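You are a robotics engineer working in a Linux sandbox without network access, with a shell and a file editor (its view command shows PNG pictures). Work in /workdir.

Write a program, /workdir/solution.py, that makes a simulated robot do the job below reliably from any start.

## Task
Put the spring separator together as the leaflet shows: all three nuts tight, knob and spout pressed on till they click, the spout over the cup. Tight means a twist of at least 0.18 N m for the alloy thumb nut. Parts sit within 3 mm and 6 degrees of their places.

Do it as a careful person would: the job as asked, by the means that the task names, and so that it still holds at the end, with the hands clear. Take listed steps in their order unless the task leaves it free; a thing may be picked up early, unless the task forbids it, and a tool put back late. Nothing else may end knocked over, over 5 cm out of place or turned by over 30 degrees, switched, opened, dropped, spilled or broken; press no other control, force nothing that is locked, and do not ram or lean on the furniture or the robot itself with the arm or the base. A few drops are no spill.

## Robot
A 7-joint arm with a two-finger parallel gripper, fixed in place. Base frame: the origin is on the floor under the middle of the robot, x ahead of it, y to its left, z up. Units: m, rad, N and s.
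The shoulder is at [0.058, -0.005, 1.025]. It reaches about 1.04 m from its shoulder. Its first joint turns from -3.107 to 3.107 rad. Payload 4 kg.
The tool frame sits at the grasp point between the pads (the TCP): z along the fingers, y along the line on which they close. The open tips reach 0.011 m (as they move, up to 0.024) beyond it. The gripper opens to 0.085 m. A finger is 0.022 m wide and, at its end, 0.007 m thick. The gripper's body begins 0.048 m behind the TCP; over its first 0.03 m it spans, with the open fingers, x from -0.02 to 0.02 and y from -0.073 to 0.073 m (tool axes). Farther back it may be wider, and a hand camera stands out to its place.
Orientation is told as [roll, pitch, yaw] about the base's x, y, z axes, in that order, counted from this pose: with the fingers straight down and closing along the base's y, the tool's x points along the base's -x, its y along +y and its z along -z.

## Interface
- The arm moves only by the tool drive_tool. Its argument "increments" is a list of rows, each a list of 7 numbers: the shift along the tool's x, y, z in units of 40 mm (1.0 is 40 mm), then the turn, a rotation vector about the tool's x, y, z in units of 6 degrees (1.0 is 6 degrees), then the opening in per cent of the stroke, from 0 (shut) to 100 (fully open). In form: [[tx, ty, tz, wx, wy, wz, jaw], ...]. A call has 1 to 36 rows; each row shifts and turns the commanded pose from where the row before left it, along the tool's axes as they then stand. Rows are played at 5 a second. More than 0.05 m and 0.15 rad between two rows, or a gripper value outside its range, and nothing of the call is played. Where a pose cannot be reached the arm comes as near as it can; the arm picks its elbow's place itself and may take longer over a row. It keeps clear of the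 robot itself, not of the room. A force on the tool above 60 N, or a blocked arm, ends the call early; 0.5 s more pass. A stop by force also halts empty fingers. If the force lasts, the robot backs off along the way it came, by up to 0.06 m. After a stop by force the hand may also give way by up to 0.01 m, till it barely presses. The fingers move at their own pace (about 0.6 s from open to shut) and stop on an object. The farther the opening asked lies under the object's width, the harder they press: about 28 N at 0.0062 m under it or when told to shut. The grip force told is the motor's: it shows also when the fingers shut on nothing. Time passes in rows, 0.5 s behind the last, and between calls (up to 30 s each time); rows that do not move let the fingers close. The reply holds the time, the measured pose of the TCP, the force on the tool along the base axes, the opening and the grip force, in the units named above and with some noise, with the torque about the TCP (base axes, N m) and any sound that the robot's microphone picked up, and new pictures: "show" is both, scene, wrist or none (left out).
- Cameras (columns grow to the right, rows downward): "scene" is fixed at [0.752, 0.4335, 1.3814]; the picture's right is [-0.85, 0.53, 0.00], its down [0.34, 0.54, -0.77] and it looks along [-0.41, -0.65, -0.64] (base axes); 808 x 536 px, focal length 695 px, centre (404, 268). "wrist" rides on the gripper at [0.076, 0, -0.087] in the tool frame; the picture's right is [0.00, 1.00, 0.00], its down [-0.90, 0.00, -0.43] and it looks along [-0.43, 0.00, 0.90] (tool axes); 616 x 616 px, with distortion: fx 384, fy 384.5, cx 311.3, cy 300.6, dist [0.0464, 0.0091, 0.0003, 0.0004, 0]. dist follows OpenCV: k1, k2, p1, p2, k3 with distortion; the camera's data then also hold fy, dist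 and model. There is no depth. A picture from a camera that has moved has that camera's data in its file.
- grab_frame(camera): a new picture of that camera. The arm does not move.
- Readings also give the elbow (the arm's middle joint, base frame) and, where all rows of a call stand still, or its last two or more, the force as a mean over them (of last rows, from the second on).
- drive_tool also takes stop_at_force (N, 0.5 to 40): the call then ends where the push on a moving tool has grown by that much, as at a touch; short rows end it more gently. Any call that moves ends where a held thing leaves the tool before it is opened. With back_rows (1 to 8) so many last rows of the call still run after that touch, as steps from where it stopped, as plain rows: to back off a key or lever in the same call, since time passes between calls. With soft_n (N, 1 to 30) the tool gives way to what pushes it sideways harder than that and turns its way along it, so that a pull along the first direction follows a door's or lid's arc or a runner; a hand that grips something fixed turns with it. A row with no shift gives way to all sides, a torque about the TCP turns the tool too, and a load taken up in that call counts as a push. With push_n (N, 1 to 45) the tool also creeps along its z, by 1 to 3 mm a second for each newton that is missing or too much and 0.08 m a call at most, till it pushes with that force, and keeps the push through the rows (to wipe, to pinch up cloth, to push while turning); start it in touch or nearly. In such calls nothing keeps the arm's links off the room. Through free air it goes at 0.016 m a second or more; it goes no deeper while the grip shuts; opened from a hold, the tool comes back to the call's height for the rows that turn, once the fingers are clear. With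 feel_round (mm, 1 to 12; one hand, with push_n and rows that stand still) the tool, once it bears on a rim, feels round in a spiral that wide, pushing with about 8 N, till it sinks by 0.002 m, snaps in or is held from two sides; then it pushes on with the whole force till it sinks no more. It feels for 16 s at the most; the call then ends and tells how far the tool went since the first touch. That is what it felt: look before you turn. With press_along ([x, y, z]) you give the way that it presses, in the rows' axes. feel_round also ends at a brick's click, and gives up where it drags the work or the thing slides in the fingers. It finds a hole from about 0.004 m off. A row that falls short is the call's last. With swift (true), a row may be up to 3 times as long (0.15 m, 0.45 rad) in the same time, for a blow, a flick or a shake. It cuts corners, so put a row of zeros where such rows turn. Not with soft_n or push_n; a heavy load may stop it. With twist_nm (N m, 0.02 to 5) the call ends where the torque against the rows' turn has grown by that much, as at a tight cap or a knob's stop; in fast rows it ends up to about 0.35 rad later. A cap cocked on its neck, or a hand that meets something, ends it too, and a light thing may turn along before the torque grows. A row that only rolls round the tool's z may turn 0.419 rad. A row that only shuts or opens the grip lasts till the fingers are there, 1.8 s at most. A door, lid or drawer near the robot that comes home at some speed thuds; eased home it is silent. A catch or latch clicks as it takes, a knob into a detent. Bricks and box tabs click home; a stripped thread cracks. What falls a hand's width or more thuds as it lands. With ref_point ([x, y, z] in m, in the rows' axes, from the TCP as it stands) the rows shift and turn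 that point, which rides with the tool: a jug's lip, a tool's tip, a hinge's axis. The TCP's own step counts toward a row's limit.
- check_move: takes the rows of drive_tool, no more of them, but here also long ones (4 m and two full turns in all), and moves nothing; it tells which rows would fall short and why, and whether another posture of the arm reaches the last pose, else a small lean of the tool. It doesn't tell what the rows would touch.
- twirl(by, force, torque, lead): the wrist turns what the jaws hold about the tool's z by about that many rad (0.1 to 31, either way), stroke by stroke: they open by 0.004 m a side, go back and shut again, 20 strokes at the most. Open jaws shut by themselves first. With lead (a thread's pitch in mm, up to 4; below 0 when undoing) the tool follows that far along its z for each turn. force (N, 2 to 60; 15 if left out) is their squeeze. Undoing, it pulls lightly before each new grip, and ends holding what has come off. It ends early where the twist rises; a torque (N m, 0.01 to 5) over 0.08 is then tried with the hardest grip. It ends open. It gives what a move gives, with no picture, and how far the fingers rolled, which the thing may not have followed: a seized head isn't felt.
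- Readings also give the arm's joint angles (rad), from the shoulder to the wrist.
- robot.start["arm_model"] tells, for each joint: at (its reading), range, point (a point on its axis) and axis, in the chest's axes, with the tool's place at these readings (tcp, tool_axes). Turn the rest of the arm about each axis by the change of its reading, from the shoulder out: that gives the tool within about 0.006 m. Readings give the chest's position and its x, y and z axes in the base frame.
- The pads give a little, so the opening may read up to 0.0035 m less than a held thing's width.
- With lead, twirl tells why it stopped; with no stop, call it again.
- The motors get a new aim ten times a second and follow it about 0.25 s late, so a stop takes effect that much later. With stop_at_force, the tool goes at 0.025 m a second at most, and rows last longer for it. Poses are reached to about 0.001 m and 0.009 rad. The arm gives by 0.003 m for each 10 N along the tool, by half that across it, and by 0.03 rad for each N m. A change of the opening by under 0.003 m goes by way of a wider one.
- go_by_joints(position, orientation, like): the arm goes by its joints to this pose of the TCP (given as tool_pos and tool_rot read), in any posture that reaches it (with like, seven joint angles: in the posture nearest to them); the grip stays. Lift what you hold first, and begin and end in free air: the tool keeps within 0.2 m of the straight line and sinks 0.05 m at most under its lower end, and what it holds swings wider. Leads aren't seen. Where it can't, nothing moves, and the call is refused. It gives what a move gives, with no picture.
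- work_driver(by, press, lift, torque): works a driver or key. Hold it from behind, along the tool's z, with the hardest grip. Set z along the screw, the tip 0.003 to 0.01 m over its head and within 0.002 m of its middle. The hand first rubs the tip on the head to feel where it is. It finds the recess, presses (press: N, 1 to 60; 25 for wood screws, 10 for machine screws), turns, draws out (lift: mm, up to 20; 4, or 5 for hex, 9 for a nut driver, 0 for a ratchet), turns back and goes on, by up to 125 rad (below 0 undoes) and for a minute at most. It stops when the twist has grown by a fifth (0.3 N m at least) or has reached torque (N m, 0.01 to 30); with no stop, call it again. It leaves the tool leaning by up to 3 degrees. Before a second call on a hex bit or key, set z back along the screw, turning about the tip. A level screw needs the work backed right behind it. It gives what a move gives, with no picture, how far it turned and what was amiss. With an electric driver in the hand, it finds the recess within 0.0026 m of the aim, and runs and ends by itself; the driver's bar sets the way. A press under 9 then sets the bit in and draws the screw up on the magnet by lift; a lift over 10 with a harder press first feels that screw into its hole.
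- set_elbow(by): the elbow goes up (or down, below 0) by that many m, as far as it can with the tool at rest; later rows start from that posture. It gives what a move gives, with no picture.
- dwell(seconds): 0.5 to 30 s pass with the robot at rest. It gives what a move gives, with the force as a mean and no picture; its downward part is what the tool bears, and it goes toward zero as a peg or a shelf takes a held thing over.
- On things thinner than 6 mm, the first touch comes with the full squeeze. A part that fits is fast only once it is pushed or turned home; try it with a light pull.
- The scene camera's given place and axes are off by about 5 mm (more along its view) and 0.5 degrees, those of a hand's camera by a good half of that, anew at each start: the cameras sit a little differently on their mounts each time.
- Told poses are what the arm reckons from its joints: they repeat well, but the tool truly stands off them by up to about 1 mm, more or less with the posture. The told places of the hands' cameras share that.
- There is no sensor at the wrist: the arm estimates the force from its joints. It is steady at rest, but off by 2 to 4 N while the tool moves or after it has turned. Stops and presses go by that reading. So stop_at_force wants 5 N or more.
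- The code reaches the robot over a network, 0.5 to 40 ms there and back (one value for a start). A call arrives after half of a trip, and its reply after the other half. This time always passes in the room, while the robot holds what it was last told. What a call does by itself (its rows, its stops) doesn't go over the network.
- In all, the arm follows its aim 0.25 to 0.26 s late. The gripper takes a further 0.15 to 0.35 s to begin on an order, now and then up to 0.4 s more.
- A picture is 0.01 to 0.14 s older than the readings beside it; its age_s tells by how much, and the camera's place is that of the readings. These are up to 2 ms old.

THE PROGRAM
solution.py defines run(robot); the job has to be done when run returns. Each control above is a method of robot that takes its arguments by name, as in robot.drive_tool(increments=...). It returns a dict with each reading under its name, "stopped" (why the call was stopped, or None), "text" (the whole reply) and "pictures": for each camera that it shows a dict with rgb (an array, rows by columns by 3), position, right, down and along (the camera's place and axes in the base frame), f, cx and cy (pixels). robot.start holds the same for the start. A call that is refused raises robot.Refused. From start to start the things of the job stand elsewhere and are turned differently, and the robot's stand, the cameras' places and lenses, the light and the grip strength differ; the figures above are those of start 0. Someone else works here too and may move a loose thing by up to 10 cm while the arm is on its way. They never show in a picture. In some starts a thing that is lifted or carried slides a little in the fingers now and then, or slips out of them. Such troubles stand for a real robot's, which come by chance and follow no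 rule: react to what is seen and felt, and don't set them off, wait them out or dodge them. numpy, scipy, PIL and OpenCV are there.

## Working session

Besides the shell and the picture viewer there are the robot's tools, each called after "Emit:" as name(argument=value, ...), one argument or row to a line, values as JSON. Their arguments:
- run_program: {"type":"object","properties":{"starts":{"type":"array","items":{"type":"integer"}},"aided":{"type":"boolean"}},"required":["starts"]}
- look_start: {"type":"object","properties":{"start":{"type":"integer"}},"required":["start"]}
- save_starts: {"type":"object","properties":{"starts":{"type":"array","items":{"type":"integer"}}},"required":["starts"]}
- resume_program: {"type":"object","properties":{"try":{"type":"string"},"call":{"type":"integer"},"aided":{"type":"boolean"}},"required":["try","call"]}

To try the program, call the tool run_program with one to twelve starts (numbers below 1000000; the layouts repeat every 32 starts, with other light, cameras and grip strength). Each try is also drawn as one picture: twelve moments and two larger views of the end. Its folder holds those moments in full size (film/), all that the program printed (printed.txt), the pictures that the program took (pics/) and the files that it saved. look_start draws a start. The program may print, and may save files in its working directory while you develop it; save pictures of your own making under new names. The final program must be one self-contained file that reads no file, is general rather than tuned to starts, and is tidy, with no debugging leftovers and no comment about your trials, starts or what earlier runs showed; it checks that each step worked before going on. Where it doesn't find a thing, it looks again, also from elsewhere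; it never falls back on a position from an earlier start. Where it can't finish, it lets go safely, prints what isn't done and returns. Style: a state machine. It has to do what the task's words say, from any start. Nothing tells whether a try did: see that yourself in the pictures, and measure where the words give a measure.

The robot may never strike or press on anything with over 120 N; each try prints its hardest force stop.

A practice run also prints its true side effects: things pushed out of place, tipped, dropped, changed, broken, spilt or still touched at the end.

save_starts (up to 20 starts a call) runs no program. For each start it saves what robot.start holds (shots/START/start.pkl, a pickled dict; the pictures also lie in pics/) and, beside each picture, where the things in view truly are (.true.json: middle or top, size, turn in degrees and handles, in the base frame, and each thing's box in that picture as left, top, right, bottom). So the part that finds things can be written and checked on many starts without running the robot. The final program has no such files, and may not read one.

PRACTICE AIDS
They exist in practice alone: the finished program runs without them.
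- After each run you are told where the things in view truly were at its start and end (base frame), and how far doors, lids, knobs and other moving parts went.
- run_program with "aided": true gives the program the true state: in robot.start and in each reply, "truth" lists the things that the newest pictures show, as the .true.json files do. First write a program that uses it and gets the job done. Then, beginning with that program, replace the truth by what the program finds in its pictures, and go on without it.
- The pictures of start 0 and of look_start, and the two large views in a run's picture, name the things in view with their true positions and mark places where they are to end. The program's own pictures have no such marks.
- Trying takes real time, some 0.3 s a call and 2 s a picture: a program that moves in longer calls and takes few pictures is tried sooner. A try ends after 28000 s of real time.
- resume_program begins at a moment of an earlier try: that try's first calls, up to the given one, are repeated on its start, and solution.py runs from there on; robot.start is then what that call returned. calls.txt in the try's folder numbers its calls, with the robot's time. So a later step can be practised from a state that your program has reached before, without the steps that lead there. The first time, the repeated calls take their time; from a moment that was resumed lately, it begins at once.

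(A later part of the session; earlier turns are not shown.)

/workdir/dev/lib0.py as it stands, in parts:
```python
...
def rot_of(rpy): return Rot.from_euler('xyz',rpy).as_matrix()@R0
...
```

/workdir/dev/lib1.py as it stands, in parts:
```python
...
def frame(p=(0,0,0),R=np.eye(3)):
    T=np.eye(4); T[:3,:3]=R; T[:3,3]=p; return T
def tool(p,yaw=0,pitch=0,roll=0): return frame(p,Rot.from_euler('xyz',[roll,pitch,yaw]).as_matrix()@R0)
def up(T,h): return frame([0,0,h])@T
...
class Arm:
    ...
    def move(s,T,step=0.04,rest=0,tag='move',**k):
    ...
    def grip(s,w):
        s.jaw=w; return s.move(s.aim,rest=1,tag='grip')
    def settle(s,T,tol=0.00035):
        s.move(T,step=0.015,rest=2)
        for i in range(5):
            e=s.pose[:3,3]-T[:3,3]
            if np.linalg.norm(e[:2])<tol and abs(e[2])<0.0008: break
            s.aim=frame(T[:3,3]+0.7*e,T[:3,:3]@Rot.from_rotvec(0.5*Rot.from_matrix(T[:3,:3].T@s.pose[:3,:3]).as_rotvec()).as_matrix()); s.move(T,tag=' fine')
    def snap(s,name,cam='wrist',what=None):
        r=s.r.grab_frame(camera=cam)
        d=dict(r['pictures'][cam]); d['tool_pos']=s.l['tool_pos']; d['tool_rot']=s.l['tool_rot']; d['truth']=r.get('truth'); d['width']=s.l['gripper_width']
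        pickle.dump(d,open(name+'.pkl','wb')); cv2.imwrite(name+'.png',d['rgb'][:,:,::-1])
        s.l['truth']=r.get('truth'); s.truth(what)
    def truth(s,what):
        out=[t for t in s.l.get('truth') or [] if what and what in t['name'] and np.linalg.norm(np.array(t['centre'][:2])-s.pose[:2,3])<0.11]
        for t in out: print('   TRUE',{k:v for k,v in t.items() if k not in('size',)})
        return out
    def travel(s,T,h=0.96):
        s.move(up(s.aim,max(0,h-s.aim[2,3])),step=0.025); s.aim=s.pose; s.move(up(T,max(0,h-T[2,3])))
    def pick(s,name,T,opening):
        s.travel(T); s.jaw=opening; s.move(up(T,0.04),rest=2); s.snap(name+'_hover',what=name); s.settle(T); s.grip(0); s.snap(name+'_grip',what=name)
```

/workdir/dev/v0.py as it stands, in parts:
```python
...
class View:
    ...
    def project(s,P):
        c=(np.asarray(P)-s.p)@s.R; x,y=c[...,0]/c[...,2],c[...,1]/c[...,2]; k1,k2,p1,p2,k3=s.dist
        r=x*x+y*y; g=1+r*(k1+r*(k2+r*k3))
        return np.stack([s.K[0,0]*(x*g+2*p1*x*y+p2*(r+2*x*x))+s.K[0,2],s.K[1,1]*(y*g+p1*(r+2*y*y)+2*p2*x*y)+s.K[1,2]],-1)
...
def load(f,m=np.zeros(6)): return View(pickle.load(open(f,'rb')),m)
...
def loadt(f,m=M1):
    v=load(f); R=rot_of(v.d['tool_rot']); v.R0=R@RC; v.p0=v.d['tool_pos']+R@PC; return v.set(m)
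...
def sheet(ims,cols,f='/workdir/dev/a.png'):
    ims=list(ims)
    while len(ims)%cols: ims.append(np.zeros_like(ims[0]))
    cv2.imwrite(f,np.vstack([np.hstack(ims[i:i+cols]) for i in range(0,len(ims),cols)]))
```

View /workdir/dev/b.png

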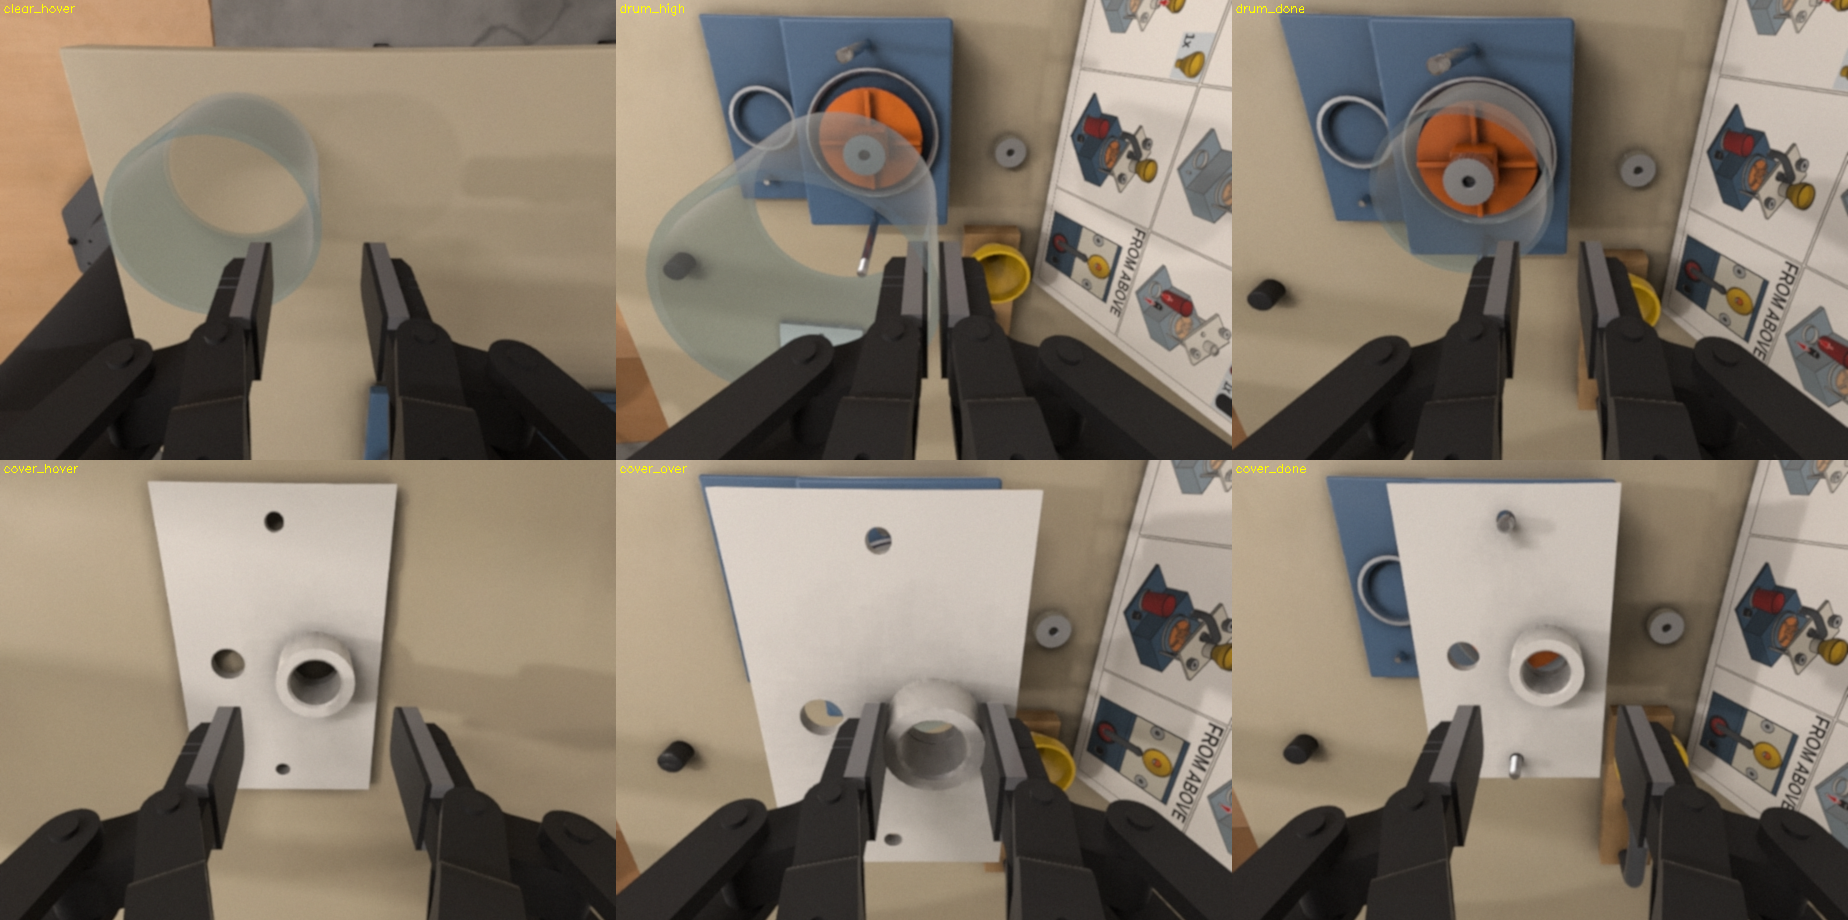

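View /workdir/dev/a.png

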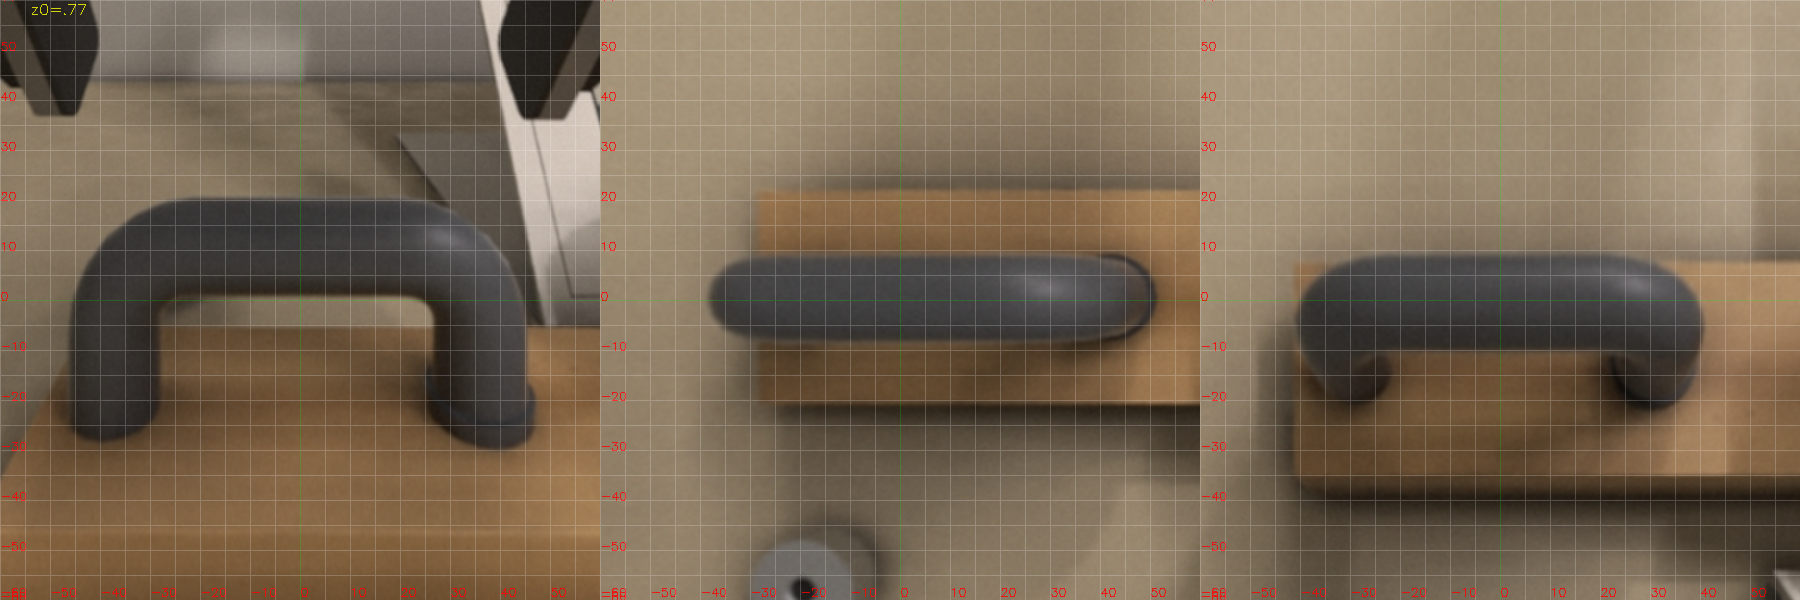

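```bash
cd /workdir; cat dev/lib1.py > solution.py; cat >> solution.py <<'E'
def run(robot):
    a=Arm(robot); Y=-np.pi/2
    a.move(tool([0.685,0,0.92],-3.1)); a.move(tool([0.62,0.3,0.96],-2.5)); az=np.arctan2(0.427,0.6)
    T=tool([0.659,0.422,0.79],az-np.pi,0.35); T=frame(T[:3,3]-0.008*T[:3,2]+[0,0,-0.006],T[:3,:3])
    a.jaw=0.075; a.move(up(T,0.08)); a.move(up(T,0.04),rest=2); a.snap('cup_hover',what='cup'); a.settle(T); a.grip(0); a.snap('cup_grip',what='cup'); a.move(up(T,0.03),step=0.015,rest=2); a.snap('cup_lift',what='cup')
    T2=frame([-0.06,-0.04,0])@T; a.move(up(T2,0.02)); a.move(up(T2,-0.002),step=0.003,stop_at_force=5,tag='down'); a.grip(0.07); a.move(up(T2,0.05)); a.truth('cup')
    a.move(tool([0.599,0.382,0.92],-0.3)); a.move(tool([0.599,0.382,0.84],Y)); a.snap('cup_hover2',what='cup'); a.settle(tool([0.599,0.382,0.80],Y)); a.grip(0)
    S=tool([0.49,0.24,0.812],0)
    a.travel(S); a.move(up(S,0.05),rest=2); a.snap('cup_over',what='cup'); a.settle(up(S,0.012))
    a.move(up(S,-0.002),step=0.002,stop_at_force=6,tag='down'); a.truth('cup')
    a.grip(0.07); a.move(up(S,0.05),rest=2); a.snap('cup_done',what='cup')
    a.pick('knob',tool([0.378,0.09,0.759],-1.0),0.04)
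    S=tool([0.485,0.1865,0.759+0.012],-0.7)
    a.travel(S); a.move(up(S,0.05),rest=2); a.snap('knob_over',what='knob'); a.settle(up(S,0.016))
    a.move(up(S,-0.002),step=0.002,stop_at_force=6,tag='down'); a.truth('knob')
    for f in (6,10,15,20,25): a.move(a.aim,rest=6,push_n=f,tag=f'push{f}'); a.truth('knob')
    a.move(up(a.aim,0.01),step=0.001,stop_at_force=5,tag='pull'); a.truth('knob')
    a.grip(0.034); a.move(up(S,0.05),rest=2); a.snap('knob_done',what='knob')
    a.pick('spout',tool([0.685,0.0353-0.012,0.79],Y),0.04)
    a.move(up(a.aim,0.02),step=0.003,tag='lift'); a.truth('spout')
    S=tool([0.585-0.024-0.012,0.2405,0.79+0.117],-np.pi)
    a.travel(S,0.97); a.move(up(S,0.04),rest=2); a.snap('spout_over',what='spout'); a.settle(up(S,0.015)); a.snap('spout_near',what='spout'); a.snap('spout_scene','scene')
    a.move(up(S,-0.002),step=0.002,stop_at_force=6,tag='down'); a.truth('spout')
    for f in (6,10,15,20,25): a.move(a.aim,rest=6,push_n=f,tag=f'push{f}'); a.truth('spout')
    a.grip(0.034); a.move(up(S,0.05),rest=2); a.snap('spout_done',what='spout')
    a.move(tool([0.55,0.2,0.97],-2))
    a.pick('inlet',tool([0.685,0.11,0.795],Y),0.075)
    a.move(up(a.aim,0.02),step=0.003,tag='lift'); a.truth('inlet')
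    S=tool([0.601,0.2405,0.795+0.13],-np.pi)
    a.travel(S,0.99); a.move(up(S,0.05),rest=2); a.snap('funnel_over',what='inlet'); a.settle(up(S,0.02)); a.snap('funnel_scene','scene')
    a.move(up(S,-0.012),step=0.002,stop_at_force=6,tag='down'); a.truth('inlet')
    for f in (6,): a.move(a.aim,rest=6,push_n=f,tag=f'push{f}'); a.truth('inlet')
    a.grip(0.075); a.move(up(S,0.05),rest=2); a.snap('funnel_done',what=' ')
E
```

```text
(no output)
```

Emit:
resume_program(
  try="007_start1",
  call=156,
  aided=true,
)

```text
start 1: the program ran to its end; ended at 531 s after 133 calls; force stops 0; side effects: none; picture: runs/008_start1/film.png
truly, at the start (base frame, m): brass collar middle [0.411, 0.381, 0.735], turned -31.0 degrees; orange rotor middle [0.37, 0.197, 0.74], turned 43.0 degrees; clear drum middle [0.445, 0.468, 0.762], turned 177.0 degrees; white drum cover middle [0.498, -0.066, 0.742], turned -97.0 degrees; yellow inlet funnel middle [0.685, 0.11, 0.761], turned 90.0 degrees; red catch cup middle [0.659, 0.422, 0.761], turned 132.0 degrees; alloy thumb nut middle [0.535, 0.392, 0.737], turned 6.0 degrees; alloy thumb nut middle [0.695, 0.211, 0.737], turned -55.0 degrees; alloy thumb nut middle [0.758, -0.043, 0.737], turned -79.0 degrees; grey outlet spout middle [0.685, -0.001, 0.765], turned 0.0 degrees; black speed knob middle [0.378, 0.09, 0.739], turned 109.0 degrees; blue separator base middle [0.547, 0.24, 0.803], turned -90.0 degrees
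truly, at the end (base frame, m): orange rotor middle [0.585, 0.24, 0.812], turned 90.0 degrees; clear drum middle [0.586, 0.24, 0.824], turned -180.0 degrees; white drum cover middle [0.501, -0.065, 0.742], turned -97.0 degrees; yellow inlet funnel middle [0.605, 0.241, 0.861], turned 0.0 degrees; red catch cup middle [0.491, 0.24, 0.773], turned -132.0 degrees; alloy thumb nut middle [0.585, 0.24, 0.83], turned 6.0 degrees; alloy thumb nut middle [0.695, 0.211, 0.737], turned -55.0 degrees; alloy thumb nut middle [0.758, -0.043, 0.737], turned -79.0 degrees; grey outlet spout middle [0.526, 0.24, 0.839], turned -67.0 degrees; black speed knob middle [0.485, 0.188, 0.753], turned 130.0 degrees; blue separator base middle [0.548, 0.24, 0.803], turned -90.0 degrees; spring separator leaflet middle [0.836, 0.276, 0.863], turned -92.0 degrees; funnel and spout holder middle [0.685, 0.039, 0.739], turned -90.0 degrees
34.8 q7 -0.394  
   TRUE {'name': 'yellow inlet funnel', 'centre': [0.601, 0.24, 0.941], 'yaw': 0.0, 'tilt': 0, 'foot_top_z': [0.916, 0.966]}
move 519.0 [0.6014, 0.2402, 0.945] [0.002, 0.002, -3.138] F [0.5, -0.3, -0.8] M [0.04, -0.14, 0.01] w 0.056 34.9 q7 -0.394  
 fine 519.7 [0.6015, 0.2402, 0.9452] [0.002, 0.002, 3.136] F [0.5, -0.8, -1.0] M [0.0, -0.14, 0.1] w 0.056 34.9 q7 -0.401  
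 fine 520.4 [0.6011, 0.2414, 0.945] [0.004, 0.002, -3.138] F [0.5, -1.3, -1.7] M [0.17, -0.1, 0.04] w 0.056 34.5 q7 -0.396  
 fine 521.2 [0.6015, 0.2402, 0.9452] [0.002, 0.002, -3.138] F [-0.1, -0.1, -1.3] M [-0.02, -0.09, -0.01] w 0.056 34.5 q7 -0.394  
 fine 521.9 [0.6008, 0.2402, 0.945] [-0.005, -0.001, 3.137] F [1.4, 0.1, -1.2] M [0.02, -0.02, -0.17] w 0.056 35.0 q7 -0.398  
 fine 522.6 [0.6007, 0.2402, 0.9448] [-0.005, -0.001, 3.137] F [1.4, -0.1, -0.8] M [0.07, -0.01, -0.16] w 0.056 34.6 q7 -0.398  
down 526.4 [0.6006, 0.2405, 0.9126] [-0.005, -0.001, 3.137] F [0.4, -1.6, 0.5] M [0.01, 0.29, 0.38] w 0.056 34.3 q7 -0.396  
   TRUE {'name': 'yellow inlet funnel', 'centre': [0.6, 0.241, 0.878], 'yaw': 0.0, 'tilt': 1, 'foot_top_z': [0.853, 0.903]}
push6 528.4 [0.6008, 0.2405, 0.8969] [-0.005, -0.001, 3.137] F [0.3, -1.0, 1.7] M [0.03, 0.28, 0.2] w 0.056 34.9 q7 -0.396  
   TRUE {'name': 'yellow inlet funnel', 'centre': [0.6, 0.241, 0.862], 'yaw': 0.0, 'tilt': 1, 'foot_top_z': [0.837, 0.888]}
grip 529.7 [0.6008, 0.2403, 0.8969] [0.0, 0.0, -3.142] F [-0.1, 0.0, 0.9] M [-0.01, 0.2, 0.17] w 0.0748 0.0 q7 -0.394  
move 531.0 [0.601, 0.2404, 0.9751] [0.0, 0.002, -3.142] F [0.2, 0.4, -1.0] M [-0.05, 0.01, 0.4] w 0.0748 0.0 q7 -0.398  
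   TRUE {'name': 'orange rotor', 'centre': [0.585, 0.24, 0.812], 'yaw': 90.0, 'tilt': 0, 'foot_top_z': [0.802, 0.822]}
   TRUE {'name': 'clear drum', 'centre': [0.586, 0.24, 0.824], 'yaw': -180.0, 'tilt': 0, 'foot_top_z': [0.792, 0.857]}
   TRUE {'name': 'yellow inlet funnel', 'centre': [0.605, 0.241, 0.861], 'yaw': 0.0, 'tilt': 13, 'foot_top_z': [0.83, 0.892]}
   TRUE {'name': 'alloy thumb nut', 'centre': [0.585, 0.24, 0.83], 'yaw': 6.0, 'tilt': 0, 'foot_top_z': [0.822, 0.837]}
   TRUE {'name': 'alloy thumb nut', 'centre': [0.695, 0.211, 0.737], 'yaw': -55.0, 'tilt': 0, 'foot_top_z': [0.73, 0.745]}
   TRUE {'name': 'grey outlet spout', 'centre': [0.526, 0.24, 0.839], 'yaw': -67.0, 'tilt': 48, 'foot_top_z': [0.785, 0.893]}
   TRUE {'name': 'blue separator base', 'centre': [0.548, 0.24, 0.803], 'yaw': -90.0, 'tilt': 0, 'foot_top_z': [0.73, 0.876]}
```

```bash
cd /workdir; d=$(ls -d runs/* | tail -1); echo $d; grep -v -e '^move' -e '^ fine' -e holder $d/printed.txt | head -n 70 | cut -c1-200 | sed "s/'name': //; s/'centre': //; s/'foot_top_z'//"; tail -n 2 $d/calls.txt
```

```text
runs/008_start1
start 371.2 [0.6798, -0.002, 0.8138] [-0.009, 0.0, -3.103] F [-0.9, 1.0, -0.3] M [-0.42, -0.16, -0.03] w 0.0852 0.1 q7 0.18  {'taken': ''}
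   TRUE {'red catch cup', [0.659, 0.422, 0.761], 'yaw': 132.0, 'tilt': 0, : [0.73, 0.792]}
grip 384.4 [0.657, 0.4198, 0.7921] [-0.002, 0.351, -2.52] F [-1.4, -1.2, -0.4] M [0.06, -0.41, -0.11] w 0.0512 34.6 q7 0.094  
   TRUE {'red catch cup', [0.66, 0.422, 0.761], 'yaw': 132.0, 'tilt': 0, : [0.73, 0.792]}
   TRUE {'red catch cup', [0.66, 0.422, 0.791], 'yaw': 132.0, 'tilt': 0, : [0.759, 0.822]}
down 389.2 [0.5977, 0.3806, 0.7919] [-0.004, 0.351, -2.52] F [-0.5, -0.9, 0.9] M [0.07, 0.0, -0.02] w 0.0512 34.6 q7 0.105 stopped in row 8: the force on the tool changed by as much as was asked; the 
grip 390.6 [0.5977, 0.3806, 0.7918] [-0.002, 0.351, -2.52] F [-0.6, -1.3, 0.4] M [0.09, 0.03, -0.05] w 0.0708 0.0 q7 0.105  
   TRUE {'red catch cup', [0.601, 0.382, 0.761], 'yaw': 132.0, 'tilt': 0, : [0.73, 0.792]}
   TRUE {'red catch cup', [0.601, 0.382, 0.761], 'yaw': 132.0, 'tilt': 0, : [0.73, 0.792]}
grip 401.5 [0.5988, 0.382, 0.7998] [0.004, -0.005, -1.572] F [-1.2, -2.7, 0.3] M [0.41, -0.24, -0.08] w 0.0516 34.8 q7 0.853  
   TRUE {'red catch cup', [0.49, 0.24, 0.824], 'yaw': -138.0, 'tilt': 0, : [0.792, 0.855]}
down 415.1 [0.4899, 0.24, 0.8119] [-0.004, -0.002, 0.007] F [-0.4, -0.3, 2.9] M [-0.37, -0.08, 0.07] w 0.0516 35.1 q7 2.234  
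   TRUE {'red catch cup', [0.49, 0.24, 0.773], 'yaw': -137.0, 'tilt': 0, : [0.742, 0.805]}
grip 416.4 [0.49, 0.2398, 0.8107] [-0.004, -0.002, 0.007] F [0.0, 0.6, 0.7] M [-0.37, 0.0, -0.07] w 0.07 0.2 q7 2.232  
   TRUE {'red catch cup', [0.49, 0.24, 0.773], 'yaw': -137.0, 'tilt': 0, : [0.742, 0.804]}
   TRUE {'black speed knob', [0.378, 0.09, 0.739], 'yaw': 109.0, 'tilt': 0, : [0.73, 0.748]}
grip 430.2 [0.3788, 0.0902, 0.759] [0.002, 0.002, -1.005] F [-1.0, 0.9, -0.7] M [-0.27, 0.02, 0.18] w 0.0216 34.7 q7 1.484  
   TRUE {'black speed knob', [0.379, 0.091, 0.739], 'yaw': 109.0, 'tilt': 0, : [0.73, 0.748]}
   TRUE {'black speed knob', [0.485, 0.186, 0.8], 'yaw': 127.0, 'tilt': 0, : [0.791, 0.809]}
down 442.4 [0.4859, 0.1872, 0.7844] [0.009, 0.005, -0.705] F [-0.2, -0.4, 0.8] M [-0.24, -0.07, -0.02] w 0.0216 34.4 q7 1.679 stopped in row 4: the force on the tool changed by as much as was asked; t
   TRUE {'black speed knob', [0.486, 0.188, 0.764], 'yaw': 126.0, 'tilt': 1, : [0.755, 0.774]}
push6 444.3 [0.4862, 0.187, 0.7832] [0.009, 0.002, -0.698] F [0.8, -0.3, 6.4] M [-0.11, -0.15, 0.06] w 0.0216 34.5 q7 1.681  
   TRUE {'black speed knob', [0.486, 0.187, 0.763], 'yaw': 127.0, 'tilt': 1, : [0.754, 0.772]}
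push10 446.2 [0.4867, 0.1871, 0.7829] [0.014, 0.002, -0.698] F [0.0, -1.5, 9.8] M [0.02, -0.17, 0.15] w 0.0216 34.5 q7 1.681  
   TRUE {'black speed knob', [0.487, 0.188, 0.763], 'yaw': 127.0, 'tilt': 1, : [0.754, 0.772]}
push15 448.1 [0.4866, 0.187, 0.7827] [0.017, 0.002, -0.7] F [-0.5, -2.0, 14.3] M [0.08, -0.08, 0.09] w 0.0216 34.9 q7 1.681  
   TRUE {'black speed knob', [0.487, 0.187, 0.763], 'yaw': 127.0, 'tilt': 1, : [0.753, 0.772]}
push20 450.1 [0.4869, 0.1868, 0.7824] [0.021, 0.005, -0.698] F [-3.0, -2.3, 20.8] M [0.21, 0.08, 0.19] w 0.0216 35.1 q7 1.684  
   TRUE {'black speed knob', [0.487, 0.187, 0.763], 'yaw': 127.0, 'tilt': 1, : [0.753, 0.772]}
push25 452.0 [0.4867, 0.1867, 0.7822] [0.025, 0.007, -0.702] F [-3.9, -5.0, 24.7] M [0.36, 0.14, 0.13] w 0.0216 34.6 q7 1.682  
   TRUE {'black speed knob', [0.487, 0.187, 0.762], 'yaw': 127.0, 'tilt': 2, : [0.753, 0.772]}
pull 453.0 [0.4857, 0.1861, 0.7828] [0.018, 0.01, -0.703] F [0.8, -1.0, 1.7] M [0.11, 0.34, 0.1] w 0.0216 34.6 q7 1.682 stopped in row 2: the force on the tool changed by as much as was asked; the com
   TRUE {'black speed knob', [0.486, 0.187, 0.763], 'yaw': 126.0, 'tilt': 1, : [0.754, 0.772]}
grip 454.3 [0.4868, 0.1856, 0.7847] [0.013, 0.003, -0.7] F [0.9, -3.4, 4.4] M [0.25, 0.23, -0.04] w 0.0344 0.1 q7 1.681  
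   TRUE {'black speed knob', [0.485, 0.188, 0.753], 'yaw': 130.0, 'tilt': 0, : [0.744, 0.762]}
   TRUE {'grey outlet spout', [0.685, -0.002, 0.765], 'yaw': 0.0, 'tilt': 0, : [0.736, 0.793]}
grip 467.4 [0.6855, 0.0234, 0.7904] [0.0, 0.0, -1.569] F [-2.7, 0.2, -0.2] M [-0.09, -0.3, 0.17] w 0.018 34.5 q7 1.408  
   TRUE {'grey outlet spout', [0.685, -0.002, 0.765], 'yaw': 0.0, 'tilt': 0, : [0.736, 0.793]}
lift 469.4 [0.685, 0.023, 0.8105] [0.0, 0.002, -1.569] F [-1.7, -0.3, -3.8] M [-0.06, 0.02, 0.09] w 0.018 34.8 q7 1.412  
   TRUE {'grey outlet spout', [0.685, -0.003, 0.785], 'yaw': 0.0, 'tilt': 0, : [0.757, 0.814]}
   TRUE {'grey outlet spout', [0.524, 0.241, 0.921], 'yaw': -90.0, 'tilt': 3, : [0.89, 0.951]}
   TRUE {'grey outlet spout', [0.523, 0.24, 0.897], 'yaw': -90.0, 'tilt': 3, : [0.866, 0.927]}
down 482.9 [0.5488, 0.2408, 0.9053] [0.0, 0.001, -3.138] F [0.4, 0.4, 0.4] M [-0.23, -0.02, -0.09] w 0.018 34.9 q7 -0.401  
   TRUE {'grey outlet spout', [0.524, 0.241, 0.88], 'yaw': -90.0, 'tilt': 3, : [0.849, 0.91]}
push6 484.8 [0.5493, 0.2408, 0.8866] [0.0, 0.001, -3.138] F [1.4, -0.3, -0.8] M [-0.22, -0.11, 0.3] w 0.018 34.9 q7 -0.4  
   TRUE {'grey outlet spout', [0.524, 0.241, 0.861], 'yaw': -90.0, 'tilt': 3, : [0.831, 0.892]}
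push10 486.8 [0.5492, 0.2407, 0.8815] [-0.002, 0.003, -3.138] F [-1.2, -2.6, 9.9] M [0.09, 0.1, 0.28] w 0.018 34.8 q7 -0.4  
   TRUE {'grey outlet spout', [0.524, 0.241, 0.856], 'yaw': -90.0, 'tilt': 3, : [0.825, 0.886]}
push15 488.7 [0.5492, 0.2407, 0.8814] [-0.002, 0.003, -3.138] F [-2.7, -3.5, 15.1] M [0.06, 0.18, 0.27] w 0.018 34.5 q7 -0.4  
   TRUE {'grey outlet spout', [0.524, 0.241, 0.856], 'yaw': -90.0, 'tilt': 3, : [0.825, 0.886]}
push20 490.6 [0.5494, 0.2408, 0.8813] [-0.002, 0.005, -3.138] F [-4.0, -4.1, 19.6] M [-0.01, 0.21, 0.25] w 0.018 34.6 q7 -0.4  
   TRUE {'grey outlet spout', [0.524, 0.241, 0.856], 'yaw': -90.0, 'tilt': 3, : [0.825, 0.886]}
push25 492.5 [0.5494, 0.2408, 0.8813] [-0.003, 0.009, -3.138] F [-4.1, -4.5, 24.2] M [-0.11, 0.2, 0.29] w 0.018 35.1 q7 -0.4  
   TRUE {'grey outlet spout', [0.524, 0.241, 0.855], 'yaw': -90.0, 'tilt': 3, : [0.824, 0.886]}
grip 495.0 [0.5498, 0.2409, 0.8812] [-0.003, 0.009, -3.138] F [1.9, -1.3, -2.7] M [0.07, 0.16, 0.11] w 0.034 0.0 q7 -0.4  
   TRUE {'grey outlet spout', [0.526, 0.24, 0.839], 'yaw': -67.0, 'tilt': 48, : [0.785, 0.893]}
   TRUE {'yellow inlet funnel', [0.685, 0.109, 0.761], 'yaw': 90.0, 'tilt': 0, : [0.736, 0.786]}
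grip 509.6 [0.6854, 0.1105, 0.7955] [0.006, 0.004, -1.568] F [2.8, -1.8, -2.7] M [0.21, -0.02, -0.09] w 0.056 34.9 q7 1.272  
   TRUE {'yellow inlet funnel', [0.686, 0.11, 0.761], 'yaw': 90.0, 'tilt': 0, : [0.736, 0.786]}
lift 511.6 [0.6848, 0.1105, 0.8161] [0.006, 0.004, -1.568] F [1.4, -0.3, -2.8] M [-0.08, -0.17, -0.26] w 0.056 34.5 q7 1.276  
   TRUE {'yellow inlet funnel', [0.685, 0.11, 0.782], 'yaw': 90.0, 'tilt': 0, : [0.756, 0.807]}
   TRUE {'yellow inlet funnel', [0.601, 0.24, 0.941], 'yaw': 0.0, 'tilt': 0, : [0.916, 0.966]}
down 526.4 [0.6006, 0.2405, 0.9126] [-0.005, -0.001, 3.137] F [0.4, -1.6, 0.5] M [0.01, 0.29, 0.38] w 0.056 34.3 q7 -0.396  
   TRUE {'yellow inlet funnel', [0.6, 0.241, 0.878], 'yaw': 0.0, 'tilt': 1, : [0.853, 0.903]}
push6 528.4 [0.6008, 0.2405, 0.8969] [-0.005, -0.001, 3.137] F [0.3, -1.0, 1.7] M [0.03, 0.28, 0.2] w 0.056 34.9 q7 -0.396  
   TRUE {'yellow inlet funnel', [0.6, 0.241, 0.862], 'yaw': 0.0, 'tilt': 1, : [0.837, 0.888]}
grip 529.7 [0.6008, 0.2403, 0.8969] [0.0, 0.0, -3.142] F [-0.1, 0.0, 0.9] M [-0.01, 0.2, 0.17] w 0.0748 0.0 q7 -0.394  
   TRUE {'orange rotor', [0.585, 0.24, 0.812], 'yaw': 90.0, 'tilt': 0, : [0.802, 0.822]}
   TRUE {'clear drum', [0.586, 0.24, 0.824], 'yaw': -180.0, 'tilt': 0, : [0.792, 0.857]}
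   TRUE {'yellow inlet funnel', [0.605, 0.241, 0.861], 'yaw': 0.0, 'tilt': 13, : [0.83, 0.892]}
288 531.0 s drive_tool
289 531.0 s grab_frame
```

```bash
cd /workdir; mkdir -p src; cat > src/10_geometry.py <<'E'
"""Puts the spring separator together in the order of its leaflet.

The file holds, in this order: frames, the shapes of the kit, vision, the arm, and the job,
which is a state machine. Lengths are in m, angles in rad, poses are 4 x 4 matrices.
"""
from dataclasses import dataclass
from enum import Enum, auto

import cv2
import numpy as np
from numpy.linalg import inv, norm
from scipy.optimize import least_squares
from scipy.spatial.transform import Rotation

MM = 0.001
TABLE = 0.73
UP = np.array([0.0, 0.0, 1.0])


# ---------------------------------------------------------------------------- frames

def frame(place=(0, 0, 0), turn=(0, 0, 0)):
    """The pose with this place and this rotation vector."""
    pose = np.eye(4)
    pose[:3, :3] = cv2.Rodrigues(np.array(turn, float))[0]
    pose[:3, 3] = place
    return pose


def flat(x=0.0, y=0.0, z=0.0, yaw=0.0):
    return frame((x, y, z), (0, 0, yaw))


def raised(pose, height):
    return flat(z=height) @ pose


def turned(pose, turn, about=None):
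    """The pose turned by a rotation vector in the room's axes, about a point or its origin."""
    about = pose[:3, 3] if about is None else about
    return frame(about, turn) @ frame(-about) @ pose


def apply(pose, points):
    return np.asarray(points, float) @ pose[:3, :3].T + pose[:3, 3]


def turn_of(pose):
    return Rotation.from_matrix(pose[:3, :3]).as_rotvec()


def yaw_of(pose):
    return np.arctan2(pose[1, 0], pose[0, 0])


def gap(a, b):
    """The level distance between two poses."""
    return norm(a[:2, 3] - b[:2, 3])


def wrap(angle, period=2 * np.pi):
    return (angle + period / 2) % period - period / 2


def unit(vectors):
    return vectors / np.maximum(norm(vectors, axis=-1, keepdims=True), 1e-12)


def swing(a, b):
    """The shortest rotation vector that takes direction a to direction b."""
    axis = np.cross(a, b)
    return unit(axis) * np.arctan2(norm(axis), np.dot(a, b))


def corners(xs, ys, zs):
    return np.array([[x, y, z] for x in xs for y in ys for z in zs], float)


# ---------------------------------------------------------------------------- the robot's build

SHOULDER = np.array([0.06, 0.0, 1.025])
WRIST_TO_TCP = 0.3095
WRIST_REACH = (0.255, 0.727)
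STROKE = 0.085
FINGERS_DOWN = frame(turn=(np.pi, 0, 0))
CAMERA_MOUNT = frame((0.0763, 0, -0.0867), (0, -0.4445, 0)) @ flat(yaw=np.pi / 2)


def hand_pose(place, heading):
    """Fingers straight down, with the camera standing out towards the heading."""
    return flat(*place, heading) @ FINGERS_DOWN


def bearing(place):
    return np.arctan2(place[1] - SHOULDER[1], place[0] - SHOULDER[0])


def lean_axis(place):
    """The axis about which the fingers turn to point away from the robot."""
    return np.array([np.sin(bearing(place)), -np.cos(bearing(place)), 0.0])


def lean_and_twist(pose):
    """The hand's lean (a rotation vector) and its heading, counted from the arm's own."""
    lean = swing(-UP, pose[:3, 2])
    return lean, wrap(yaw_of(turned(pose, -lean)) - bearing(pose[:3, 3]))


def in_reach(pose, slack=0.0):
    span = norm(pose[:3, 3] - WRIST_TO_TCP * pose[:3, 2] - SHOULDER)
    return WRIST_REACH[0] - slack <= span <= WRIST_REACH[1] + slack


def leaned_into_reach(pose, slack=0.0):
    """The pose with the least lean added that lets the arm reach it."""
    for size in np.arange(0, 1.2, 0.01):
        for angle in (size, -size):
            leaned = turned(pose, angle * lean_axis(pose[:3, 3]))
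            if in_reach(leaned, slack):
                return leaned
    return pose


def tip_depth(width):
    """How far the finger tips stand beyond the TCP at this opening."""
    return np.sqrt(0.0575 ** 2 - (width / 2 - 0.0057) ** 2) - 0.033


def finger_blocks(width):
    """The fingers as convex blocks in the tool frame: pad, back, outer and inner link."""
    y, z = width / 2 / MM, tip_depth(width) / MM
    outlines = (
        (11, [(y, z), (y + 8, z), (y + 8, z - 38), (y, z - 38)]),
        (8, [(y + 8, z - 4), (y + 14, z - 10), (y + 18, z - 34), (y + 8, z - 38)]),
        (11, [(y + 17, z - 34), (y + 31, z - 47), (70, -66), (70, -90), (y + 8, z - 55)]),
        (20, [(y + 1, z - 39), (y + 13, z - 39), (22, -82), (6, -76)]))
    return [np.array([[x, side * a, b] for x in (-half, half) for a, b in outline]) * MM
            for half, outline in outlines for side in (1, -1)]


HAND_BLOCKS = [corners(*spans) * MM for spans in (
    ((-30, 30), (-36, 36), (-85, -63)),
    ((-42, 42), (-42, 42), (-200, -85)),
    ((-42, 42), (-42, 42), (-330, -200)),
    ((-68, -40), (-26, 26), (-140, -85)),
    ((40, 104), (-23, 23), (-122, -76)),
    ((40, 75), (-47, 47), (-185, -140)))]
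E
cat > dev/t_hand.py <<'E'
exec(open('/workdir/src/10_geometry.py').read())
import v0,pickle
ims=[]
def draw(v,T,w,blocks,box,sc):
    im=cv2.resize(v.rgb[...,::-1].copy(),None,fx=sc,fy=sc,interpolation=cv2.INTER_CUBIC)
    im=(255*(im/255.)**0.6).astype(np.uint8)
    for b in blocks:
        P=apply(T,b); P=np.concatenate([P*(1-t)+P.mean(0)*t for t in (0,.3,.6)]); P=P[((P-v.p)@v.R)[:,2]>0.03]
        if len(P)>2: cv2.polylines(im,[cv2.convexHull(((v.project(P)+0.5)*sc).astype(np.int32))],True,(0,255,0))
    c=(v.project(apply(T,[0,0,-0.08]))*sc).astype(int) if box is None else box
    im=cv2.copyMakeBorder(im,400,400,400,400,0); return im[c[1]+150:c[1]+650,c[0]+150:c[0]+650]
for s in (0,1,2):
    d=pickle.load(open(f'/workdir/shots/{s}/start.pkl','rb')); T=np.eye(4); T[:3,:3]=v0.rot_of(d['tool_rot']); T[:3,3]=d['tool_pos']
    ims.append(draw(v0.View(d['pictures']['scene']),T,0.085,finger_blocks(0.085)+HAND_BLOCKS,None,[1.3,1.6,2][s]))
for f in ('005_start1/cal1','005_start1/jaw30','007_start1/drum_high'):
    v=v0.loadt(f'/workdir/runs/{f}.pkl'); T=np.eye(4); T[:3,:3]=v0.rot_of(v.d['tool_rot']); T[:3,3]=v.d['tool_pos']
    ims.append(draw(v,T,0,finger_blocks(v.d['width']),(250,250),0.81))
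v0.sheet(ims,3)
E
cd dev; python3 t_hand.py
```

```text
(no output)
```

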